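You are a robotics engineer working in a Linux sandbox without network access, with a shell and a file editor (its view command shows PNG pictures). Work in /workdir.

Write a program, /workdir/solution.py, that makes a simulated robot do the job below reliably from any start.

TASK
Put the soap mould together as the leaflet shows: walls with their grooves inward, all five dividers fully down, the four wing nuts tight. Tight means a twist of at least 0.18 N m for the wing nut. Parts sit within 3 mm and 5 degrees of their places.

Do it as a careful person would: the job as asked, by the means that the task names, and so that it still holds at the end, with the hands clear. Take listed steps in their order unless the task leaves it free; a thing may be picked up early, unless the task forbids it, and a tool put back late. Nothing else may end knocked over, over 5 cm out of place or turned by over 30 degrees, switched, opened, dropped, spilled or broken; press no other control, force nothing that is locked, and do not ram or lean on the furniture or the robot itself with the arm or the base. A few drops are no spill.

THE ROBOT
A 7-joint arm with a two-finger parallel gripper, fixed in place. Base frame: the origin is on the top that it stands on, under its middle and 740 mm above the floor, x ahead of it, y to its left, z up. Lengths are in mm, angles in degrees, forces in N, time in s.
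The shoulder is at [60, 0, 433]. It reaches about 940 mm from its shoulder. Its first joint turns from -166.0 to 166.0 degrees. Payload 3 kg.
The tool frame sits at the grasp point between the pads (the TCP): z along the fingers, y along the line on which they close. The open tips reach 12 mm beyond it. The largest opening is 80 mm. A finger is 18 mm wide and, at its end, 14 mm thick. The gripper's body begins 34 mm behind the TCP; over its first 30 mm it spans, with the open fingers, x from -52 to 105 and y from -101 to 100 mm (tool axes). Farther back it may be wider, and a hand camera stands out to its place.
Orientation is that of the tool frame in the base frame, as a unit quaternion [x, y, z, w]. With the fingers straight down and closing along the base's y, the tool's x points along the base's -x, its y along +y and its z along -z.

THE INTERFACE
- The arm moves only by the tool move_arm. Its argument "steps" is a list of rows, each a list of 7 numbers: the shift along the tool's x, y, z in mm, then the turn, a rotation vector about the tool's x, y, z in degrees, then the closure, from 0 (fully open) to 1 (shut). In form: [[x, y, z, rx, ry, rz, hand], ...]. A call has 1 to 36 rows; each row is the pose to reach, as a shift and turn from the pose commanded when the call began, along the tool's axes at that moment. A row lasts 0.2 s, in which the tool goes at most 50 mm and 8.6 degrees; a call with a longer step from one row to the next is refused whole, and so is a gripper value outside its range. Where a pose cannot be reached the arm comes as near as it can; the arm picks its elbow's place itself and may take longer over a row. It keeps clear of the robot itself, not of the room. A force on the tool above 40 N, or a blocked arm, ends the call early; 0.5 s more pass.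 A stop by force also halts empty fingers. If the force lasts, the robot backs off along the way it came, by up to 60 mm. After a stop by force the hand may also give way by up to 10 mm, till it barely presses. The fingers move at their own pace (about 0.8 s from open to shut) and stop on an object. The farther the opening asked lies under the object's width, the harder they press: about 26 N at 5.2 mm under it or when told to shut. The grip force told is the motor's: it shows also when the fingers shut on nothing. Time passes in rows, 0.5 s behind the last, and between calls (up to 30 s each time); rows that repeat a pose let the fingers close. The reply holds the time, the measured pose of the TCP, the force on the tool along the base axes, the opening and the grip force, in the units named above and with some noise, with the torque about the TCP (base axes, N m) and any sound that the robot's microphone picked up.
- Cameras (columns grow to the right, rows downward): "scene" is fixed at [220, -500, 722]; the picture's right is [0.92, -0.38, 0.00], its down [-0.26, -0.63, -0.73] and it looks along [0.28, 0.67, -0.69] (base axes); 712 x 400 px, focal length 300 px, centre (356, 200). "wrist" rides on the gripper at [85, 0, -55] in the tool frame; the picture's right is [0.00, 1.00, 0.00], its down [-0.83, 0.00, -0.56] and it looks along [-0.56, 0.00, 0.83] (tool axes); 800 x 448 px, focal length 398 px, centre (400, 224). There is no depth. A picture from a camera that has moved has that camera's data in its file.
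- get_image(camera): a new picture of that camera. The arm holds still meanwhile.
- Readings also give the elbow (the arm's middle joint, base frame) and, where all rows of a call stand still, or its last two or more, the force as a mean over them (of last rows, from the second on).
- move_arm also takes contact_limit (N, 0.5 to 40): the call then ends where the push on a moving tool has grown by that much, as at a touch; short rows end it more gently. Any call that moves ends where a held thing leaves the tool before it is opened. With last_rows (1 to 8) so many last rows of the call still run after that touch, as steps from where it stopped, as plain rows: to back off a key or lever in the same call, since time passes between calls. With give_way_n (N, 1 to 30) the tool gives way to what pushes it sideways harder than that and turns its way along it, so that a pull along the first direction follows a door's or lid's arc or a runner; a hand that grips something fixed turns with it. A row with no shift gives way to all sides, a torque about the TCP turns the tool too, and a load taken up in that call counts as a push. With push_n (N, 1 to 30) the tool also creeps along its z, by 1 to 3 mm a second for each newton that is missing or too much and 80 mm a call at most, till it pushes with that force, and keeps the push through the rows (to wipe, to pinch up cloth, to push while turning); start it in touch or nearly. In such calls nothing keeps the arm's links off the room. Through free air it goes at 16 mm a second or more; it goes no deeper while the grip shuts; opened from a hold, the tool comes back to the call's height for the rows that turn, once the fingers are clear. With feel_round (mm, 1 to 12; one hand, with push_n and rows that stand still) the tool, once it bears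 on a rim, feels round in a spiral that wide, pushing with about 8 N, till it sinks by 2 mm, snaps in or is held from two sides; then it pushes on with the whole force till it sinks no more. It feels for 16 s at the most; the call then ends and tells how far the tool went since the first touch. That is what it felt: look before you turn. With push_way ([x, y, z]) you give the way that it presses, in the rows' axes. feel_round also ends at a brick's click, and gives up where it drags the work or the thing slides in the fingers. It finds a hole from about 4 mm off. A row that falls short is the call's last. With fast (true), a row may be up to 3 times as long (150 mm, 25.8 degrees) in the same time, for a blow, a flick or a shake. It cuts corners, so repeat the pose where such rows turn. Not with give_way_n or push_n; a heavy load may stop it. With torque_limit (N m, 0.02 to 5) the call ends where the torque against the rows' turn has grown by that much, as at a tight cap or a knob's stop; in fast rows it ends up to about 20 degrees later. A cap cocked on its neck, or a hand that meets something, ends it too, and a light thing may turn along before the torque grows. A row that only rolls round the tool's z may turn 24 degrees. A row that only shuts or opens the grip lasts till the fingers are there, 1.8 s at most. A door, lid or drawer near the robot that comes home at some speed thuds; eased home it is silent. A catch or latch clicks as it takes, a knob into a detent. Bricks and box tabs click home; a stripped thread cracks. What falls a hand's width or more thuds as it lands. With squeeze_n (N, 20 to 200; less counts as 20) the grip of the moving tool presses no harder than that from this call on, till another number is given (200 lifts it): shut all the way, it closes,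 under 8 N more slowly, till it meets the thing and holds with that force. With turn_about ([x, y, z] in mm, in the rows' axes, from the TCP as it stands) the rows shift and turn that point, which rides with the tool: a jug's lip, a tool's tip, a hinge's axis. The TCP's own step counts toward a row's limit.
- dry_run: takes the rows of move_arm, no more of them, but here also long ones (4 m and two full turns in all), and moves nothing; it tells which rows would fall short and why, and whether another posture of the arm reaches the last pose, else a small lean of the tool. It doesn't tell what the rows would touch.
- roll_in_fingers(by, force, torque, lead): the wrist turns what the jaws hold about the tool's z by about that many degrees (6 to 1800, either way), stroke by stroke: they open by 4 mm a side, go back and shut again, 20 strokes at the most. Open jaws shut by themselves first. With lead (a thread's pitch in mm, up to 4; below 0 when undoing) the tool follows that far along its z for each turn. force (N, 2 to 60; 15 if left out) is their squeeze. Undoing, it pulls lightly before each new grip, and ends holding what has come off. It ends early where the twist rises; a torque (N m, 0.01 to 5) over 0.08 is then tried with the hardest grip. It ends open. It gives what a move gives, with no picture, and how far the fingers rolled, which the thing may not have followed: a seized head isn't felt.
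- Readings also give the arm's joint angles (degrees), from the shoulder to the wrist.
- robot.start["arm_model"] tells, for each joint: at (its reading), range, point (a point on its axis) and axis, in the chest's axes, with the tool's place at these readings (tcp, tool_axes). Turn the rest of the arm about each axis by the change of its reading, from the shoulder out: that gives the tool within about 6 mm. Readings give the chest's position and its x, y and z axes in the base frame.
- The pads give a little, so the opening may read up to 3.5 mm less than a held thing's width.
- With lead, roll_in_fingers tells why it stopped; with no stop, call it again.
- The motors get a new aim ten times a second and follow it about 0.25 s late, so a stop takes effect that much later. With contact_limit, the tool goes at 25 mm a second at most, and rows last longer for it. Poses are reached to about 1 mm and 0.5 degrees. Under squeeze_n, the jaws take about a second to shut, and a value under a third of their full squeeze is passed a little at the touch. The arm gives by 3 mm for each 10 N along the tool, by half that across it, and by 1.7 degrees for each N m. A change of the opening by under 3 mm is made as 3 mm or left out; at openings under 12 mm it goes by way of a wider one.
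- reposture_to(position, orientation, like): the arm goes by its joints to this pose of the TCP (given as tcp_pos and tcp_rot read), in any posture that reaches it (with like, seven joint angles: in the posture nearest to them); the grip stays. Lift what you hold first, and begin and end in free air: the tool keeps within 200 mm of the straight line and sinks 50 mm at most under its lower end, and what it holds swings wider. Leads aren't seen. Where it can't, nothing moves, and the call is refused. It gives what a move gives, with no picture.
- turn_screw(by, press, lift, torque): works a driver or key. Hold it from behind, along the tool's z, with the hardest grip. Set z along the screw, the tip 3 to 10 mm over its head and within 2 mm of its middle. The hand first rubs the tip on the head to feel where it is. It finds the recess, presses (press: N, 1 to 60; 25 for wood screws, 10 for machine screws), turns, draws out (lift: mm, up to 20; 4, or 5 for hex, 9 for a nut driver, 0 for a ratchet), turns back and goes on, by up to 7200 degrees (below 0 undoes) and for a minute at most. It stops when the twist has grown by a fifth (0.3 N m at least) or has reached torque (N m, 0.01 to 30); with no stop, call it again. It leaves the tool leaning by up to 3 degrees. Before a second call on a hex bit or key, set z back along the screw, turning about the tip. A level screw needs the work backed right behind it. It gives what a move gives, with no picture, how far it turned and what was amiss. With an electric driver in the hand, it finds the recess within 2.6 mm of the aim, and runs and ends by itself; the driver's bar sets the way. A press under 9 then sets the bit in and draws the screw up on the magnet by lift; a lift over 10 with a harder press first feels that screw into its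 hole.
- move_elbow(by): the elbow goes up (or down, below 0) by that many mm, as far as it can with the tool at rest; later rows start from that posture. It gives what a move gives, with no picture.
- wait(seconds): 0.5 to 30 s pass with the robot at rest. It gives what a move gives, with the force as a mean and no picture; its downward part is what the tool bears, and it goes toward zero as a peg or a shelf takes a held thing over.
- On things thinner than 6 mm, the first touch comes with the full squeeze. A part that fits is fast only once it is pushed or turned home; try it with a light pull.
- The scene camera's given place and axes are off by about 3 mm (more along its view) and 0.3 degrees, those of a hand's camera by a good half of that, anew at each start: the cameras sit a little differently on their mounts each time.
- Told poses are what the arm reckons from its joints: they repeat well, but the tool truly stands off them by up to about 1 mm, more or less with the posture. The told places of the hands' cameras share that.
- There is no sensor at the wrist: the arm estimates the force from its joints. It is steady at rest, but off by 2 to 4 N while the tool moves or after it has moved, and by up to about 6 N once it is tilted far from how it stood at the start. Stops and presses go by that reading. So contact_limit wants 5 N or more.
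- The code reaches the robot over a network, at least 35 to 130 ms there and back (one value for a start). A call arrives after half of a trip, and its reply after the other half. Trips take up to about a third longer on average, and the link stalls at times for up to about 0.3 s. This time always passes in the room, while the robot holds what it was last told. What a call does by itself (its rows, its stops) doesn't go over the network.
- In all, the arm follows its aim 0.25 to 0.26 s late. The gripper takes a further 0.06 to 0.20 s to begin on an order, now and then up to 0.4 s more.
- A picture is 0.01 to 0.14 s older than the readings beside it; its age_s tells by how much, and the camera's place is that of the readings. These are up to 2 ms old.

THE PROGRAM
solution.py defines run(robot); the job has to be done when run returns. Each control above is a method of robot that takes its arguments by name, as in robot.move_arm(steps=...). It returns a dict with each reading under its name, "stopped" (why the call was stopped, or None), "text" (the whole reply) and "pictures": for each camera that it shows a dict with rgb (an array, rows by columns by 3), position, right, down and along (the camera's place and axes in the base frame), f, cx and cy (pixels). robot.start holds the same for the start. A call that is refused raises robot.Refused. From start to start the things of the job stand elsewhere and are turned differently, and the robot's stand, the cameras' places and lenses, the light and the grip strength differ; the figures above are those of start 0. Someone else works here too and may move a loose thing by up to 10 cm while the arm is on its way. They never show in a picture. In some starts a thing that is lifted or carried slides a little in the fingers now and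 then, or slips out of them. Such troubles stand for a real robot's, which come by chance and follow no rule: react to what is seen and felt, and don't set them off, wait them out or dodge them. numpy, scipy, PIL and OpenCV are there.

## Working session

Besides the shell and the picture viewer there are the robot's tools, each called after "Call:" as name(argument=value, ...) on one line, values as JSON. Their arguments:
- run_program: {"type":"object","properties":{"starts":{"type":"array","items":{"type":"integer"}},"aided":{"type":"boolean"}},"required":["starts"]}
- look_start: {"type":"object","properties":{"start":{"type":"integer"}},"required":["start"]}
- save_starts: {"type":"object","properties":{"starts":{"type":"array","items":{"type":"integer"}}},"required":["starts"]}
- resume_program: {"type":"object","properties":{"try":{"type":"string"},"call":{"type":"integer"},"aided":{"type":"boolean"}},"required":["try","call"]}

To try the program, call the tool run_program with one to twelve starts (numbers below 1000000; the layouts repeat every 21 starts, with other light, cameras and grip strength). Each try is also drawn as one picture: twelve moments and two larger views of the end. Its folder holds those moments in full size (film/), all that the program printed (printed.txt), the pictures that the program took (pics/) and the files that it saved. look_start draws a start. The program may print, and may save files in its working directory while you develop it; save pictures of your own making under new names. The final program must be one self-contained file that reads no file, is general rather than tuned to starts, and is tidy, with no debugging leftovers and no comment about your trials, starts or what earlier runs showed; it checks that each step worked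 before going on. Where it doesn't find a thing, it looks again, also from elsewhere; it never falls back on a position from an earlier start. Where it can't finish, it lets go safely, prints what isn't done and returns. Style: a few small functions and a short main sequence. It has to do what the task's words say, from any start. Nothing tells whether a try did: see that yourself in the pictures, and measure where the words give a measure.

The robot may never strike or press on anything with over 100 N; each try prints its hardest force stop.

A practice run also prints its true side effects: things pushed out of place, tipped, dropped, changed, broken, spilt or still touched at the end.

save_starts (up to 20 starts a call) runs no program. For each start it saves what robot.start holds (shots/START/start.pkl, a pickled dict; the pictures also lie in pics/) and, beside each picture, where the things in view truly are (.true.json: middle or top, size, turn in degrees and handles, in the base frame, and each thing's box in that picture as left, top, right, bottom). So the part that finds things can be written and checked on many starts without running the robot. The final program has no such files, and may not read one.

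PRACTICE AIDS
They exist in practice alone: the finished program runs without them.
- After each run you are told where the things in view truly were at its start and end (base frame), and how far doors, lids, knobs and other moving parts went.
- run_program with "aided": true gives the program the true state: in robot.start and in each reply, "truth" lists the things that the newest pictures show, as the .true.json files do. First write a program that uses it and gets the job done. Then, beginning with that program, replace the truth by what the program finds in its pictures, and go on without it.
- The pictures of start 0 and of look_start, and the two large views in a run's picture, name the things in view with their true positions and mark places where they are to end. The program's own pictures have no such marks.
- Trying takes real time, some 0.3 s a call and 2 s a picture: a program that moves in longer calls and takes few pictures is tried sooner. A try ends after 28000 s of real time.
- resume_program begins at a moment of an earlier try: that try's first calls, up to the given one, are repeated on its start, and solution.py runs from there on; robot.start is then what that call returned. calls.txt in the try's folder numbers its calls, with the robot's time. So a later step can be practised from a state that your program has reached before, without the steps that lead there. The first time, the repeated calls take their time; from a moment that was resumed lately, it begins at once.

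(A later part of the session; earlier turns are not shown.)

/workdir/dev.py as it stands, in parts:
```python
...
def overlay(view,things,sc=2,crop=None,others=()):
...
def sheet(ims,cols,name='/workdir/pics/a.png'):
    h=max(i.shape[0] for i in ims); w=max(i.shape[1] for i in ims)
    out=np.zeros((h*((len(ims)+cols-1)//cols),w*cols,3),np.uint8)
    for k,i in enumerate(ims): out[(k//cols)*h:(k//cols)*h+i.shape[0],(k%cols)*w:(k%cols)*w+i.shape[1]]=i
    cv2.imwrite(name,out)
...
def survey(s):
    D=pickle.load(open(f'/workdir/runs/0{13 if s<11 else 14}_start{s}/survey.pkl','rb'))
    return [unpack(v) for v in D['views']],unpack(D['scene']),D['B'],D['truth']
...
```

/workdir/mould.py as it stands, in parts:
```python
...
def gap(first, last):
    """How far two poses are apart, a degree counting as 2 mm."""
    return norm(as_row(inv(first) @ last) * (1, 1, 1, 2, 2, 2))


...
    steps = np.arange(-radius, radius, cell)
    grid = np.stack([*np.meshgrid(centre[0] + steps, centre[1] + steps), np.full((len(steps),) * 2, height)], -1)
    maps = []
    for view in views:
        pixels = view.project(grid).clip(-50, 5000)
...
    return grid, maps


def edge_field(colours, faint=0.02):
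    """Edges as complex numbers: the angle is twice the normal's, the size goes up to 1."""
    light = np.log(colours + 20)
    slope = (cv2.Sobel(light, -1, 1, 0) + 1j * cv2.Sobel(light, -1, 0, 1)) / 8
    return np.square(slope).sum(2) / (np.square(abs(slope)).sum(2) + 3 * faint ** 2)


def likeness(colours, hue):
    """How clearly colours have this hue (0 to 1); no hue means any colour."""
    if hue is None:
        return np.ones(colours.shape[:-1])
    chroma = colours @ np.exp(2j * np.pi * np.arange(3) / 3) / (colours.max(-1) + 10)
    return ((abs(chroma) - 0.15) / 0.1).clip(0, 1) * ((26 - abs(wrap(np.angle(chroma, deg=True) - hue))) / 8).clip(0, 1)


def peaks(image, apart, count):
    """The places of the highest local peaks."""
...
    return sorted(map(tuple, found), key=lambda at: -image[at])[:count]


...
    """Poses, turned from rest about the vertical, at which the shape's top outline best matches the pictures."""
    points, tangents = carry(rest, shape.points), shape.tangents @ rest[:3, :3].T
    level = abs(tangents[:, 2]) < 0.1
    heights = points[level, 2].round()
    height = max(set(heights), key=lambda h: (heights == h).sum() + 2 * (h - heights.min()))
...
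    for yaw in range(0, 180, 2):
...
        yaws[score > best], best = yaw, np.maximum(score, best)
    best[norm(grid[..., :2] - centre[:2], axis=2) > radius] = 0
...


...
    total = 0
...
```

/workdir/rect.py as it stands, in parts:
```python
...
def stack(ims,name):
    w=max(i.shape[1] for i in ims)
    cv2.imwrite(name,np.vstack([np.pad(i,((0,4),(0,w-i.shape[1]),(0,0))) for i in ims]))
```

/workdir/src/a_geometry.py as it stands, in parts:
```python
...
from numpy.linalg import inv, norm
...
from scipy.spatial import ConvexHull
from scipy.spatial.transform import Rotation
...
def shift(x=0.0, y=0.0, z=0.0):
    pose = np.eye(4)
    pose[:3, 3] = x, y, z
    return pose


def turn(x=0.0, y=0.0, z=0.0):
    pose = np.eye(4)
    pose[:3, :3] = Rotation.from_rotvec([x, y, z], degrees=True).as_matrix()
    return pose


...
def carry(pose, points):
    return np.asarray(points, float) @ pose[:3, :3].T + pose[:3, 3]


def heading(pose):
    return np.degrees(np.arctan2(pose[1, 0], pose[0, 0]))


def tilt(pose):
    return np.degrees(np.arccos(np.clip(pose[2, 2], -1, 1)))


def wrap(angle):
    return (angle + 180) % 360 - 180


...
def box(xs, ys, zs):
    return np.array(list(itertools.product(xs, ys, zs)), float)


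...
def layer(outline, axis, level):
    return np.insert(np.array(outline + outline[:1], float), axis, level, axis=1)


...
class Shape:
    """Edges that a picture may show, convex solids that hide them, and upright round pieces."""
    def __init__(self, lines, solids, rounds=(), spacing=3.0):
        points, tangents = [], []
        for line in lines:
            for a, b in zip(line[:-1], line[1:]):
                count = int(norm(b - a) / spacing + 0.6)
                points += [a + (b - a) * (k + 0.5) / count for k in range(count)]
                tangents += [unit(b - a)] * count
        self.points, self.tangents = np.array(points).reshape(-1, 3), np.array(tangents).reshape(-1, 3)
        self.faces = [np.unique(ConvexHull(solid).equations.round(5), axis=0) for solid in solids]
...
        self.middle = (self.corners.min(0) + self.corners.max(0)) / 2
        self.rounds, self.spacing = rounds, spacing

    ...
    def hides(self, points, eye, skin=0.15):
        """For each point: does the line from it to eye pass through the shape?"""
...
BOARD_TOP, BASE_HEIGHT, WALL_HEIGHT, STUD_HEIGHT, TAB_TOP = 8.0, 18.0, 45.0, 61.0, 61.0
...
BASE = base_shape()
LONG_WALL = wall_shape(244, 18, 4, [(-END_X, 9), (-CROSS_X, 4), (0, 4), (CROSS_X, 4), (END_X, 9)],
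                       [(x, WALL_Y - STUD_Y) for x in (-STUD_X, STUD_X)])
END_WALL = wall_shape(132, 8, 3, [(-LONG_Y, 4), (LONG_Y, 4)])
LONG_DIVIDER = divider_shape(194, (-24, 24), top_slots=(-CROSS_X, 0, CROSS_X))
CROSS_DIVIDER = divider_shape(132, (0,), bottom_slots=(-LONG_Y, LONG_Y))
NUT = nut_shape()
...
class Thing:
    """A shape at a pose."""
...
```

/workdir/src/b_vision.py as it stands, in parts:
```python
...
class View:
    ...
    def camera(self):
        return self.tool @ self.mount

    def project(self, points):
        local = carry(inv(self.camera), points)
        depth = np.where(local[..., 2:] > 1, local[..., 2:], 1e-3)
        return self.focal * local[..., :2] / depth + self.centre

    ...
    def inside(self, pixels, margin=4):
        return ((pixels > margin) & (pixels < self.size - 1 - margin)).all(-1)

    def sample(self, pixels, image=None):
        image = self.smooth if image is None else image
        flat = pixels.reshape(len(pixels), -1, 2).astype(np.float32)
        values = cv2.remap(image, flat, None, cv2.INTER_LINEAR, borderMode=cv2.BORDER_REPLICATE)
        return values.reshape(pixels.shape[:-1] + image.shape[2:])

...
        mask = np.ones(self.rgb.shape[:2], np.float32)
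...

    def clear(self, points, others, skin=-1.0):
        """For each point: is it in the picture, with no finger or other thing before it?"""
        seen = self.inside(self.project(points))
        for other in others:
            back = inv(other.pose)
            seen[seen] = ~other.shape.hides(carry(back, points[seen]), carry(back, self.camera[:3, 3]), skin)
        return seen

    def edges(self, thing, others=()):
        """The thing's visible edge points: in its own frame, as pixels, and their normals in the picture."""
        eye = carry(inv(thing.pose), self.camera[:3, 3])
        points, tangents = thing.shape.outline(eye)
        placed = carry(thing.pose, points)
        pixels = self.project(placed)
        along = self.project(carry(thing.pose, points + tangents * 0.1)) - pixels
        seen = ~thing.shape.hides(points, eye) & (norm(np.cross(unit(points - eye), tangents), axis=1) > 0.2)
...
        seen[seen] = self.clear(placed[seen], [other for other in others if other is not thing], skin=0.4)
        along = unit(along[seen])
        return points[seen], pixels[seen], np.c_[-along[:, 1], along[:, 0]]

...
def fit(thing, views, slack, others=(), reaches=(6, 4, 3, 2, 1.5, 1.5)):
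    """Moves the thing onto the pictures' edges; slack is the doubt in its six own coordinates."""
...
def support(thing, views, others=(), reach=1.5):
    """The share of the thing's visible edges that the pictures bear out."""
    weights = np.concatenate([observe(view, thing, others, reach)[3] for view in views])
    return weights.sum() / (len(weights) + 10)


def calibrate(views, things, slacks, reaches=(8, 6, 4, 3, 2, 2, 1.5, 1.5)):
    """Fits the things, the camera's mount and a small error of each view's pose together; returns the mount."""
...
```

```bash
cd /workdir && cat > src/d_find.py <<'E'
# ---------------------------------------------------------------- finding things

def plan_views(views, centre, radius, height, cell, others=()):
    """A grid on a level round centre, and each view's colours there with where they are valid."""
    steps = np.arange(-radius, radius, cell)
    grid = np.stack([*np.meshgrid(centre[0] + steps, centre[1] + steps), np.full((len(steps),) * 2, height)], -1)
    maps = []
    for view in views:
        pixels = view.project(grid).clip(-50, 5000)
        maps.append((view.sample(pixels), view.inside(pixels) & (view.sample(pixels, view.unhidden(others)) > 0.9)))
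    return grid, maps


def edge_field(colours, faint=0.02):
    """Edges as complex numbers: the angle is twice the normal's, the size goes up to 1."""
    light = np.log(colours + 20)
    slope = (cv2.Sobel(light, -1, 1, 0) + 1j * cv2.Sobel(light, -1, 0, 1)) / 8
    return np.square(slope).sum(2) / (np.square(abs(slope)).sum(2) + 3 * faint ** 2)


def likeness(colours, hue):
    """How clearly colours have this hue (0 to 1); no hue means any colour."""
    if hue is None:
        return np.ones(colours.shape[:-1])
    chroma = colours @ np.exp(2j * np.pi * np.arange(3) / 3) / (colours.max(-1) + 10)
    return ((abs(chroma) - 0.15) / 0.1).clip(0, 1) * ((26 - abs(wrap(np.angle(chroma, deg=True) - hue))) / 8).clip(0, 1)


def peaks(image, apart, count):
    """The places of the highest local peaks."""
    found = np.argwhere((image >= ndimage.maximum_filter(image, 2 * apart + 1)) & (image > 0.01))
    return sorted(map(tuple, found), key=lambda at: -image[at])[:count]


def outline_matches(shape, rest, hue, views, centre, radius, count, cell=2.0):
    """Poses, turned from rest about the vertical, at which the shape's top outline best matches the pictures."""
    points, tangents = carry(rest, shape.points), shape.tangents @ rest[:3, :3].T
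    level = abs(tangents[:, 2]) < 0.1
    heights = points[level, 2].round()
    height = max(set(heights), key=lambda h: (heights == h).sum() + 2 * (h - heights.min()))
    top, middle = level & (abs(points[:, 2] - height) < 1), carry(rest, shape.middle)
    spots, normals = (points[top, :2] - middle[:2]) @ (1, 1j) / cell, tangents[top, :2] @ (1j, -1)
    grid, maps = plan_views(views, centre, fft.next_fast_len(int(radius + 150)), height, cell)
    field = sum(edge_field(colours) * ndimage.maximum_filter(likeness(colours, hue), 3) * valid for colours, valid in maps)
    field = ndimage.gaussian_filter(field / (sum(valid for _, valid in maps) + 0.3), 0.8)
    spectrum, best, yaws = fft.fft2(field.astype(np.complex64)), np.zeros(field.shape), np.zeros(field.shape)
    for yaw in range(0, 180, 2):
        spin, kernel = np.exp(1j * np.radians(yaw)), np.zeros(field.shape, np.complex64)
        at = np.round(spots * spin)
        np.add.at(kernel, (at.imag.astype(int), at.real.astype(int)), np.square(normals * spin) / len(at))
        score = fft.ifft2(spectrum * fft.fft2(kernel).conj()).real
        yaws[score > best], best = yaw, np.maximum(score, best)
    best[norm(grid[..., :2] - centre[:2], axis=2) > radius] = 0
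    return [shift(*grid[at][:2]) @ turn(z=yaws[at]) @ shift(*-middle[:2]) @ rest for at in peaks(best, 3, count)]


def specks(views, centre, radius, height, others, count):
    """Places where the pictures show something small, with edges in all directions."""
    grid, maps = plan_views(views, centre, radius, height, 1.0, others)
    total = 0
    for colours, valid in maps:
        field = edge_field(colours, 0.03) * valid
        total = total + (ndimage.gaussian_filter(abs(field), 6) - abs(ndimage.gaussian_filter(field, 6))) * valid
    score = ndimage.gaussian_filter(total / (sum(valid for _, valid in maps) + 0.3), 2)
    return [(grid[at], score[at]) for at in peaks(score, 12, count)]


E
python - <<'E'
p='/workdir/src/b_vision.py'; s=open(p).read()
a=s.index("    def unhidden(self):"); b=s.index("    def clear(self, points")
s=s[:a]+'''    def unhidden(self, others=()):
        """A mask of the picture that is 0 on the fingers and on the other things."""
        mask = np.ones(self.rgb.shape[:2], np.float32)
        for thing in [*self.fingers, *others]:
            for solid in thing.shape.solids:
                corners = self.project(carry(thing.pose, solid)).clip(-9999, 9999)
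                cv2.fillConvexPoly(mask, cv2.convexHull(corners.astype(np.int32)), 0)
        return cv2.erode(mask, np.ones((11, 11)))

'''+s[b:]
open(p,'w').write(s)
p='/workdir/src/a_geometry.py'; s=open(p).read()
s=s.replace("self.corners = np.vstack(solids)","self.solids, self.corners = solids, np.vstack(solids)").replace("from scipy.spatial import ConvexHull","from scipy import fft, ndimage\nfrom scipy.spatial import ConvexHull")
open(p,'w').write(s)
E
cat >> dev.py <<'E'
SH={'long wall':LONG_WALL,'end wall':END_WALL,'long divider':LONG_DIVIDER,'cross divider':CROSS_DIVIDER}
def true_things(T):
    return [Thing(SH[t['name']],shift(*t['centre'])@turn(z=t['yaw'])@shift(*-SH[t['name']].middle)) for t in T if t['name'] in SH]
E
cat > t10.py <<'E'
from dev import *
ims=[]
for s in range(21):
    V,S,B,T=survey(s); b=Thing(BASE,B.copy()); calibrate(V,[b],[(5,5,.3,.05,.05,2)])
    O=true_things(T)+[b]; t=time.time()
    C=specks(V[1:],carry(B,(0,50,0)),400,12,O,9)
    tr=np.array([x['centre'] for x in T if x['name']=='wing nut'])
    print(s,'%.1f'%(time.time()-t),*['%.2f(%s)'%(sc,'%d'%norm(tr-p,axis=1).min() if norm(tr-p,axis=1).min()<15 else '%d,%d'%tuple(carry(inv(B),p)[:2])) for p,sc in C])
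E
python t10.py
```

```text
0 1.9 0.54(2) 0.46(-17,-309) 0.46(-44,-296) 0.45(3) 0.45(5) 0.44(62,-272) 0.43(-14,-330) 0.41(4) 0.38(205,-288)
1 1.9 0.61(4) 0.56(5) 0.54(2) 0.51(1) 0.48(-68,-266) 0.48(-73,-283) 0.46(-89,-251) 0.43(14,-255) 0.41(144,-310)
2 1.8 0.53(1) 0.53(3) 0.52(3) 0.49(37,-259) 0.49(-45,-290) 0.48(-64,-288) 0.46(-45,-306) 0.45(159,-267) 0.45(5)
3 1.8 0.60(2) 0.52(10) 0.51(3) 0.51(3) 0.47(-51,-285) 0.47(-28,-285) 0.45(-29,-303) 0.41(52,-269) 0.41(-166,-266)
4 1.8 0.53(2) 0.53(1) 0.51(5) 0.51(1) 0.49(-78,-268) 0.48(-72,-253) 0.48(-89,-244) 0.44(9,-247) 0.41(125,-294)
5 1.7 0.55(5) 0.49(5) 0.47(11,-295) 0.47(-15,-279) 0.46(1) 0.45(10,-313) 0.43(-128,-279) 0.41(88,-279) 0.40(230,-328)
6 1.7 0.58(2) 0.54(3) 0.52(-3,-250) 0.51(7) 0.51(22,-257) 0.50(2) 0.42(237,-318) 0.41(-72,-239) 0.40(96,-252)
7 1.7 0.56(2) 0.56(4) 0.53(3) 0.52(-20,-236) 0.51(-124,-263) 0.49(-152,-282) 0.47(-104,-265) 0.47(116,-247) 0.46(100,-243)
8 1.8 0.59(4) 0.58(5) 0.54(1) 0.52(-46,-240) 0.51(-26,-258) 0.45(-138,-315) 0.45(56,-231) 0.43(-159,-217) 0.43(176,-267)
9 1.8 0.55(5) 0.52(2) 0.49(2) 0.48(-28,-231) 0.48(-131,-255) 0.46(-161,-275) 0.45(-111,-257) 0.45(108,-245) 0.44(3)
10 1.7 0.60(2) 0.55(7) 0.55(2) 0.46(-78,-306) 0.45(22,-294) 0.44(4) 0.44(-124,-265) 0.41(-201,-305) 0.40(144,-323)
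11 1.8 0.53(4) 0.52(5) 0.52(4) 0.51(275,-288) 0.48(-23,-227) 0.47(-6,-229) 0.45(5) 0.43(213,-197) 0.42(182,-192)
12 1.8 0.56(4) 0.56(1) 0.52(2) 0.50(-35,-226) 0.48(-138,-255) 0.46(-167,-276) 0.45(101,-231) 0.45(87,-228) 0.44(-118,-256)
13 1.9 0.56(1) 0.55(2) 0.54(2) 0.46(-5,-233) 0.45(-108,-238) 0.45(-150,-202) 0.43(130,-269) 0.42(114,-261) 0.42(4)
14 1.8 0.55(2) 0.54(2) 0.53(2) 0.50(4) 0.47(-166,-258) 0.46(-138,-237) 0.46(-35,-206) 0.45(87,-202) 0.43(-118,-237)
15 1.7 0.59(-124,-391) 0.58(4) 0.55(2) 0.54(3) 0.46(-48,-298) 0.45(-19,-313) 0.45(57,-280) 0.44(4) 0.40(181,-286)
16 1.7 0.60(2) 0.59(4) 0.59(2) 0.48(-30,-305) 0.48(-29,-287) 0.47(48,-257) 0.47(-53,-288) 0.47(-57,-272) 0.44(4)
17 1.8 0.55(5) 0.52(2) 0.49(29,-253) 0.47(2) 0.47(-53,-305) 0.47(-53,-286) 0.44(3) 0.44(151,-259) 0.39(-191,-301)
18 1.9 0.54(2) 0.52(2) 0.48(8,-252) 0.44(-87,-303) 0.43(129,-232) 0.43(5) 0.41(7) 0.40(-137,-276) 0.40(62,-251)
19 1.9 0.57(5) 0.54(5) 0.51(5) 0.49(3) 0.48(-17,-232) 0.46(-147,-281) 0.46(-120,-260) 0.46(-101,-262) 0.45(106,-236)
20 1.8 0.56(2) 0.56(4) 0.49(-79,-265) 0.46(-103,-246) 0.44(1,-260) 0.44(-139,-208) 0.44(3) 0.42(4) 0.41(-209,-325)
```

```bash
cd /workdir && cat >> src/d_find.py <<'E'
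def resting(shape, rotation, ground=BOARD_TOP):
    """The shape so turned, lying on the ground with its middle over the origin."""
    middle = carry(rotation, shape.middle)
    return shift(-middle[0], -middle[1], ground - carry(rotation, shape.corners)[:, 2].min()) @ rotation


NUT_RESTS = [turn(x=99) @ turn(z=10), turn(x=99) @ turn(z=-10), turn(x=117), turn(x=140), turn(),
             turn(x=92) @ turn(z=35), turn(x=92) @ turn(z=-35)]


def fit_nut(spot, views, others, grounds=(BOARD_TOP, 0)):
    """The nut near spot in the pose that suits the pictures best, and its support."""
    views = [view for view in views if view.clear(np.array([spot]), others)[0]]
    views = sorted(views, key=lambda view: norm(view.camera[:3, 3] - spot))[:4]
    steps = np.arange(-6, 6.1, 1.5)
    offsets = box(steps, steps, [ground - BOARD_TOP for ground in grounds])
    fields = [ndimage.gaussian_filter(edge_field(view.rgb, 0.03), 1.2) for view in views]
    fields = [np.dstack([field.real, field.imag]).astype(np.float32) for field in fields]
    guesses = []
    for rest, yaw in itertools.product(NUT_RESTS, range(0, 360, 15)):
        pose, scores = shift(*spot[:2]) @ turn(z=yaw) @ resting(NUT, rest), 0
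        for view, field in zip(views, fields):
            points, _, normals = view.edges(Thing(NUT, pose), bare=True)
            found = view.sample(view.project(carry(pose, points) + offsets[:, None]), field) @ (1, 1j)
            scores = scores + (found * np.square(normals @ (1, -1j))).real.sum(1) / (len(points) + 60)
        guesses.append((scores.max(), shift(*offsets[scores.argmax()]) @ pose))
    nuts = [Thing(NUT, pose) for _, pose in sorted(guesses, key=lambda guess: -guess[0])[:10]]
    scores = [fit(nut, views, (3, 3, 3, 15, 15, 15), others, (4, 3, 2, 2, 1.5, 1.5, 1.5)) for nut in nuts]
    print_scores.append(sorted(zip(scores, range(10), nuts), reverse=True))
    return nuts[np.argmax(scores)], max(scores)


print_scores = []
E
python - <<'E'
p='/workdir/src/b_vision.py'; s=open(p).read()
s=s.replace("def edges(self, thing, others=()):","def edges(self, thing, others=(), bare=False):")
s=s.replace("""        seen[seen] = self.clear(placed[seen], [f for f in self.fingers if f.shape is not thing.shape])
        seen[seen] = self.clear(placed[seen], [other for other in others if other is not thing], skin=0.4)
""","""        if not bare:
            seen[seen] = self.clear(placed[seen], [f for f in self.fingers if f.shape is not thing.shape])
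            seen[seen] = self.clear(placed[seen], [other for other in others if other is not thing], skin=0.4)
""")
s=s.replace("""            back = inv(other.pose)
            seen[seen] = ~other.shape.hides(carry(back, points[seen]), carry(back, self.camera[:3, 3]), skin)
""","""            if seen.any() and other.may_hide(points[seen], self.camera[:3, 3]):
                back = inv(other.pose)
                seen[seen] = ~other.shape.hides(carry(back, points[seen]), carry(back, self.camera[:3, 3]), skin)
""")
open(p,'w').write(s)
p='/workdir/src/a_geometry.py'; s=open(p).read()
s=s.rstrip()+'''

    def may_hide(self, points, eye):
        """Does its bounding box meet that of the lines from the points to eye, up to its own height?"""
        corners = carry(self.pose, self.shape.corners)
        low, high = corners.min(0) - 2, corners.max(0) + 2
        share = ((high[2] - points[:, 2:]) / np.maximum(eye[2] - points[:, 2:], 1e-6)).clip(0, 1)
        ends = np.vstack([points, points + share * (eye - points)])
        return (ends.min(0) < high).all() and (ends.max(0) > low).all()


'''
open(p,'w').write(s)
E
cat > t11.py <<'E'
from dev import *
ims=[]
for s in map(int,sys.argv[2:]):
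    V,S,B,T=survey(s); b=Thing(BASE,B.copy()); calibrate(V,[b],[(5,5,.3,.05,.05,2)])
    O=true_things(T)+[b]
    C=[c for c in specks(V[1:],carry(B,(0,50,0)),400,12,O,40) if carry(inv(B),c[0])[1]>-110][:6]
    N=[x for x in T if x['name']=='wing nut']
    for p,sc in C:
        t=time.time(); n,sup=fit_nut(p,V[1:],O); x=min(N,key=lambda x:norm(x['centre']-p))
        others=[a for a,_,o in M.print_scores[-1] if gap(o.pose,n.pose)>50 and gap(o.pose@turn(z=180),n.pose)>50]
        if norm(x['centre']-p)>15: print(s,'false %.2f %.2f'%(sc,sup),carry(inv(B),p)[:2].round()); continue
        print(s,'%.1fs %.2f sup %.2f (%.2f) rank %d'%(time.time()-t,sc,sup,others[0] if others else 0,M.print_scores[-1][0][1]),(n.middle-x['centre']).round(1),'tilt %.0f/%d'%(tilt(n.pose),x['tilt']),'yaw %.0f'%((heading(n.pose)-x['yaw']+90)%180-90),'roll %.0f'%np.degrees(np.arcsin(n.pose[2,0])),flush=True)
E
export OMP_NUM_THREADS=1; python t11.py a 0 1 3 6 7 > o1.txt 2>&1 & python t11.py b 9 14 17 18 19 > o2.txt 2>&1; wait; cat o1.txt o2.txt
```

```text
0 2.1s 0.54 sup 0.61 (0.38) rank 3 [-0.6 -0.3 -0.7] tilt 97/99 yaw -0 roll 1
0 2.1s 0.45 sup 0.49 (0.28) rank 0 [-0.8  0.3 -0.4] tilt 116/117 yaw -0 roll -1
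0 2.2s 0.45 sup 0.33 (0.24) rank 2 [-1.2  0.8 -2.4] tilt 139/142 yaw -12 roll -14
0 2.2s 0.41 sup 0.45 (0.26) rank 6 [-0.1 -0.7 -0.5] tilt 117/117 yaw -0 roll -1
0 false 0.26 0.39 [-376.  -26.]
0 false 0.25 0.31 [-283.  202.]
1 2.3s 0.61 sup 0.41 (0.29) rank 2 [ 0.   0.7 -0.4] tilt 144/142 yaw 2 roll -6
1 2.0s 0.56 sup 0.54 (0.47) rank 2 [ 0.5 -1.6 -1. ] tilt 99/99 yaw -0 roll -1
1 2.0s 0.54 sup 0.61 (0.32) rank 0 [ 0.6 -0.9 -1.3] tilt 100/99 yaw -0 roll -0
1 2.1s 0.51 sup 0.60 (0.35) rank 0 [-0.2 -1.  -0. ] tilt 116/117 yaw 0 roll -0
1 false 0.27 0.32 [ 28. 503.]
1 false 0.25 0.30 [-320.  202.]
3 2.0s 0.60 sup 0.63 (0.52) rank 6 [-1.1 -0.7 -1.3] tilt 100/99 yaw -1 roll -0
3 2.0s 0.52 sup 0.61 (0.24) rank 0 [-0.2 -0.3 -0.8] tilt 93/93 yaw -0 roll -17
3 2.2s 0.51 sup 0.63 (0.00) rank 7 [-0.6 -0.5 -0.9] tilt 121/117 yaw -0 roll 1
3 2.2s 0.51 sup 0.52 (0.27) rank 0 [-1.5 -0.8 -0.2] tilt 116/117 yaw -0 roll -1
3 false 0.26 0.26 [286. 297.]
3 false 0.25 0.29 [-284.  201.]
6 2.0s 0.58 sup 0.65 (0.35) rank 0 [ 0.3  0.6 -1.2] tilt 101/99 yaw -0 roll -0
6 2.0s 0.54 sup 0.61 (0.32) rank 0 [ 0.1 -0.3 -0. ] tilt 114/117 yaw -1 roll -0
6 2.0s 0.51 sup 0.69 (0.49) rank 0 [-0.1  0.8 -0.6] tilt 100/99 yaw 1 roll -11
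6 1.9s 0.50 sup 0.60 (0.40) rank 0 [-0.4  0.8 -0.1] tilt 117/117 yaw 0 roll 0
6 false 0.30 0.27 [286. 300.]
6 false 0.27 0.35 [-284.  203.]
7 1.9s 0.56 sup 0.58 (0.27) rank 0 [-0.1  0.9 -1. ] tilt 101/99 yaw -0 roll 1
7 2.0s 0.56 sup 0.36 (0.25) rank 1 [-0.7  1.8 -2.6] tilt 140/142 yaw 8 roll 11
7 2.0s 0.53 sup 0.56 (0.38) rank 1 [ 0.4  0.8 -0.9] tilt 98/99 yaw -1 roll -1
7 2.1s 0.42 sup 0.55 (0.39) rank 0 [-0.4  0.9 -0.4] tilt 116/117 yaw 0 roll 0
7 false 0.32 0.28 [288. 300.]
7 false 0.27 0.40 [-312.  203.]
9 2.1s 0.55 sup 0.55 (0.36) rank 3 [ 0.5  1.3 -0.4] tilt 94/91 yaw 1 roll -19
9 2.4s 0.52 sup 0.48 (0.34) rank 0 [ 0.1  1.4 -0.2] tilt 116/117 yaw 0 roll -0
9 2.2s 0.49 sup 0.70 (0.49) rank 3 [0.6 0.7 0. ] tilt 101/99 yaw 1 roll 0
9 2.3s 0.44 sup 0.45 (0.28) rank 0 [0.5 0.3 0.2] tilt 117/117 yaw -1 roll 1
9 false 0.26 0.37 [-283.  204.]
9 false 0.26 0.40 [-375.   22.]
14 2.1s 0.55 sup 0.55 (0.40) rank 0 [-0.6 -0.  -1.1] tilt 99/99 yaw 0 roll -0
14 2.0s 0.54 sup 0.56 (0.00) rank 2 [-0.8 -0.1 -1. ] tilt 97/99 yaw -1 roll 1
14 2.0s 0.53 sup 0.57 (0.45) rank 0 [-0.2 -0.3 -0.2] tilt 115/117 yaw -0 roll 1
14 2.0s 0.50 sup 0.35 (0.28) rank 1 [-1.1  1.6  1.9] tilt 121/142 yaw 15 roll 3
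14 false 0.29 0.35 [-284.  203.]
14 false 0.29 0.28 [285. 298.]
17 1.9s 0.55 sup 0.35 (0.28) rank 4 [-0.8  1.   0.2] tilt 124/142 yaw 16 roll 7
17 2.0s 0.52 sup 0.62 (0.43) rank 7 [ 0.9  0.3 -0.8] tilt 99/99 yaw -0 roll -1
17 1.9s 0.47 sup 0.60 (0.39) rank 0 [ 0.7  0.7 -0.7] tilt 119/120 yaw 0 roll 2
17 2.0s 0.44 sup 0.54 (0.27) rank 0 [0.5 0.3 0.3] tilt 116/117 yaw -0 roll -1
17 false 0.26 0.35 [-283.  203.]
17 false 0.26 0.28 [289. 299.]
18 2.1s 0.54 sup 0.57 (0.38) rank 0 [ 0.3  0.  -0.3] tilt 116/117 yaw 1 roll -2
18 2.2s 0.52 sup 0.46 (0.36) rank 0 [-0.2 -0.1 -1.3] tilt 99/99 yaw 0 roll -0
18 2.1s 0.43 sup 0.39 (0.27) rank 2 [ 0.7 -0.7 -0.9] tilt 111/119 yaw 1 roll -2
18 2.1s 0.41 sup 0.43 (0.33) rank 2 [-0.8 -0.2 -2.6] tilt 121/119 yaw -4 roll -12
18 false 0.27 0.35 [-283.  203.]
18 false 0.25 0.29 [-319.  203.]
19 2.2s 0.57 sup 0.57 (0.36) rank 0 [-0.5  0.3 -1.1] tilt 95/99 yaw 1 roll -11
19 2.2s 0.54 sup 0.59 (0.40) rank 2 [-0.2  0.8 -1.5] tilt 99/99 yaw 0 roll -9
19 2.2s 0.51 sup 0.32 (0.26) rank 0 [ 0.1  0.8 -2.7] tilt 140/140 yaw 13 roll 9
19 1.9s 0.49 sup 0.53 (0.28) rank 0 [ 0.4  0.1 -0.8] tilt 117/117 yaw -1 roll -0
19 false 0.28 0.25 [287. 299.]
19 false 0.27 0.34 [-284.  202.]
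```

```bash
cd /workdir && cat > t12.py <<'E'
from dev import *
ims=[]
M.NUT_RESTS[:]=[turn(x=t)@turn(z=r) for t in (125,142) for r in range(-90,91,30)]
for s in (0,7,14,19):
    V,S,B,T=survey(s); b=Thing(BASE,B.copy()); calibrate(V,[b],[(5,5,.3,.05,.05,2)])
    O=true_things(T)+[b]
    for x in T:
        if x['name']=='wing nut' and x['tilt']>135:
            p=np.array(x['centre'],float); n,sup=fit_nut(p,V[1:],O)
            c=carry(n.pose,NUT.corners)
            print(s,'%.2f'%sup,(n.middle-p).round(1),'tilt %.0f'%tilt(n.pose),'roll %.0f'%np.degrees(np.arcsin(n.pose[2,0])),'z row',n.pose[2,:3],'low',c[:,2].min().round(1),'in mould',(inv(B)@n.pose)[:3].round(2).tolist())
            vs=sorted([v for v in V if v.clear(p[None],O)[0]],key=lambda v:norm(v.camera[:3,3]-p))[:3]
            for v in vs:
                ims+=[overlay(v,[n],4,280)]; px=v.project(n.middle)
                ims+=[cv2.resize(cv2.getRectSubPix(v.rgb.astype(np.uint8)[...,::-1].copy(),(70,70),tuple(map(float,px))),(280,280),interpolation=cv2.INTER_CUBIC)]
            while len(ims)%6: ims.append(ims[0]*0)
sheet(ims,6)
E
python t12.py
```

```text
0 0.49 [-0.5 -0.1 -0.6] tilt 142 roll -20 z row [-0.34  0.51 -0.79] low -0.7 in mould [[-0.88, 0.12, 0.46, -209.35], [0.32, 0.85, 0.41, 210.46], [-0.34, 0.51, -0.79, -7.87]]
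7 0.50 [ 0.   0.7 -0.9] tilt 142 roll 18 z row [ 0.31  0.53 -0.79] low -0.5 in mould [[-0.4, -0.68, -0.61, 37.25], [-0.86, 0.5, -0.0, 212.68], [0.31, 0.53, -0.79, -8.15]]
14 0.48 [-0.2  0.9 -1. ] tilt 142 roll 17 z row [ 0.29  0.55 -0.79] low -0.2 in mould [[-0.71, -0.43, -0.56, -95.45], [-0.64, 0.72, 0.27, 210.66], [0.29, 0.55, -0.79, -8.3]]
19 0.51 [ 0.2  0.4 -1.7] tilt 141 roll 18 z row [ 0.31  0.55 -0.77] low -1.3 in mould [[-0.07, -0.8, -0.6, -1.76], [-0.95, 0.24, -0.21, 217.22], [0.31, 0.55, -0.77, -9.14]]
```

View /workdir/pics/a.png

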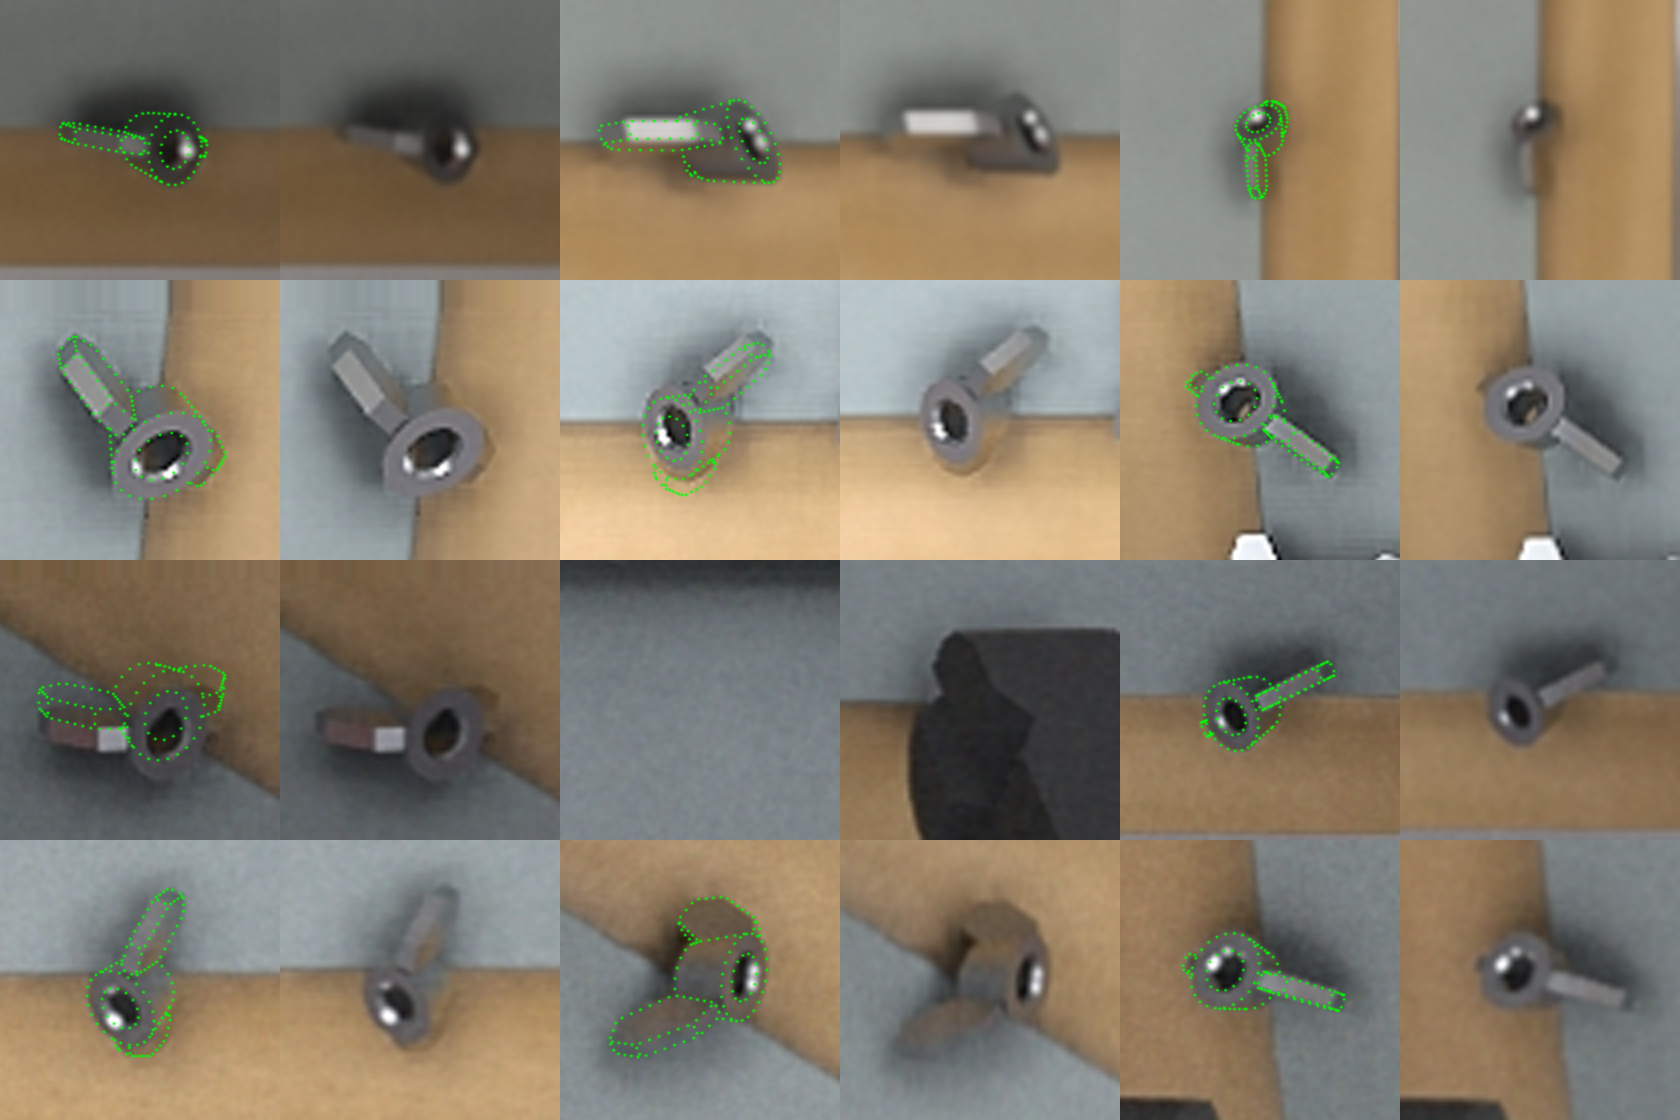

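```bash
cd /workdir && cat > t13.py <<'E'
from dev import *
def sheet_shape(L):
    return Shape([layer([(-210,0),(210,0),(210,L),(-210,L)],1,0)],[box((-210,210),(0.2,1),(0,L))],spacing=6)
for s in (11,14,8,20,13,6):
    V,S,B,T=survey(s); b=Thing(BASE,B.copy()); calibrate(V,[b],[(5,5,.3,.05,.05,2)])
    x=[t for t in T if t['name']=='leaflet'][0]; F=shift(*x['centre'][:2],0)@turn(z=x['yaw']); best=[]
    for L,lean in ((280,20),(290,24),(297,27),(310,31)):
        t=Thing(sheet_shape(L),F@shift(0,-96,0)@turn(x=-lean)); sc=fit(t,V[:5],(3,8,3,4,1,1),reaches=(12,8,6,4,3,2)); best.append((sc,L,t))
    sc,L,t=max(best,key=lambda a:a[0])
    c=carry(inv(B)@t.pose,[(-210,0,0),(210,0,0),(-210,0,L),(210,0,L)])+(0,0,26)
    print(s,'%.2f'%sc,L,'lean %.1f'%tilt(t.pose),c.round().tolist())
for s in range(21):
    V,S,B,T=survey(s); x=[t for t in T if t['name']=='leaflet'][0]; F=inv(B)@shift(*x['centre'][:2],0)@turn(z=x['yaw'])
    c=carry(F,[(210,-96,0),(-210,-96,0)])[:,:2]; print(s,c.round().tolist(),[round(np.interp(u,c[:,0],c[:,1])) for u in (-255,-112,0,112)],end=' | ' if s%2==0 else '\n')
ims=[]
for s in (0,3,4,15,11,7):
    V,S,B,T=survey(s); g,m=plan_views([V[1]],np.array([150,0]),250,100,1.0); im=m[0][0][...,::-1].astype(np.uint8).copy()
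    for k in range(0,500,50): cv2.putText(im,str(k-100),(k,12),0,.35,(0,0,255)); cv2.putText(im,str(k-250),(0,k),0,.35,(0,0,255)); im[::6,k]=im[k,::6]=(0,0,255)
    ims.append(im)
sheet(ims,3)
E
python t13.py
```

```text
11 0.85 297 lean 29.4 [[240.0, -130.0, 6.0], [-177.0, -177.0, 4.0], [255.0, -275.0, 264.0], [-162.0, -322.0, 263.0]]
14 0.80 310 lean 29.1 [[138.0, -143.0, 4.0], [-279.0, -185.0, 5.0], [154.0, -293.0, 275.0], [-264.0, -335.0, 276.0]]
8 0.89 297 lean 29.6 [[231.0, -216.0, 5.0], [-183.0, -143.0, 4.0], [204.0, -361.0, 263.0], [-209.0, -287.0, 262.0]]
20 0.82 310 lean 29.6 [[177.0, -262.0, 5.0], [-227.0, -146.0, 4.0], [134.0, -409.0, 275.0], [-269.0, -293.0, 274.0]]
13 0.89 310 lean 29.5 [[173.0, -209.0, 5.0], [-244.0, -156.0, 4.0], [153.0, -361.0, 275.0], [-264.0, -307.0, 274.0]]
6 0.90 310 lean 29.6 [[269.0, -251.0, 5.0], [-136.0, -139.0, 4.0], [227.0, -398.0, 275.0], [-178.0, -287.0, 274.0]]
0 [[-187.0, -244.0], [232.0, -207.0]] [-244, -237, -227, -218] | 1 [[-221.0, -161.0], [191.0, -241.0]] [-161, -182, -204, -225]
2 [[-210.0, -218.0], [210.0, -204.0]] [-218, -215, -211, -207] | 3 [[-187.0, -182.0], [228.0, -248.0]] [-182, -194, -212, -229]
4 [[-221.0, -139.0], [185.0, -248.0]] [-139, -169, -199, -229] | 5 [[-155.0, -194.0], [261.0, -252.0]] [-194, -200, -215, -231]
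6 [[-137.0, -141.0], [269.0, -250.0]] [-141, -148, -178, -208] | 7 [[-264.0, -198.0], [156.0, -184.0]] [-198, -193, -189, -185]
8 [[-183.0, -143.0], [230.0, -216.0]] [-143, -156, -175, -195] | 9 [[-272.0, -190.0], [148.0, -182.0]] [-189, -187, -185, -183]
10 [[-218.0, -215.0], [199.0, -266.0]] [-215, -228, -242, -256] | 11 [[-177.0, -175.0], [241.0, -132.0]] [-175, -169, -157, -145]
12 [[-279.0, -197.0], [140.0, -168.0]] [-195, -185, -177, -170] | 13 [[-245.0, -157.0], [172.0, -208.0]] [-157, -173, -187, -201]
14 [[-279.0, -185.0], [139.0, -142.0]] [-183, -168, -156, -144] | 15 [[-193.0, -244.0], [227.0, -222.0]] [-244, -240, -234, -228]
16 [[-198.0, -214.0], [222.0, -207.0]] [-214, -212, -210, -208] | 17 [[-219.0, -218.0], [201.0, -196.0]] [-218, -213, -207, -201]
18 [[-237.0, -263.0], [171.0, -161.0]] [-263, -231, -204, -176] | 19 [[-262.0, -198.0], [158.0, -176.0]] [-198, -190, -184, -179]
20 [[-226.0, -147.0], [177.0, -263.0]] [-147, -180, -212, -244] | 
```

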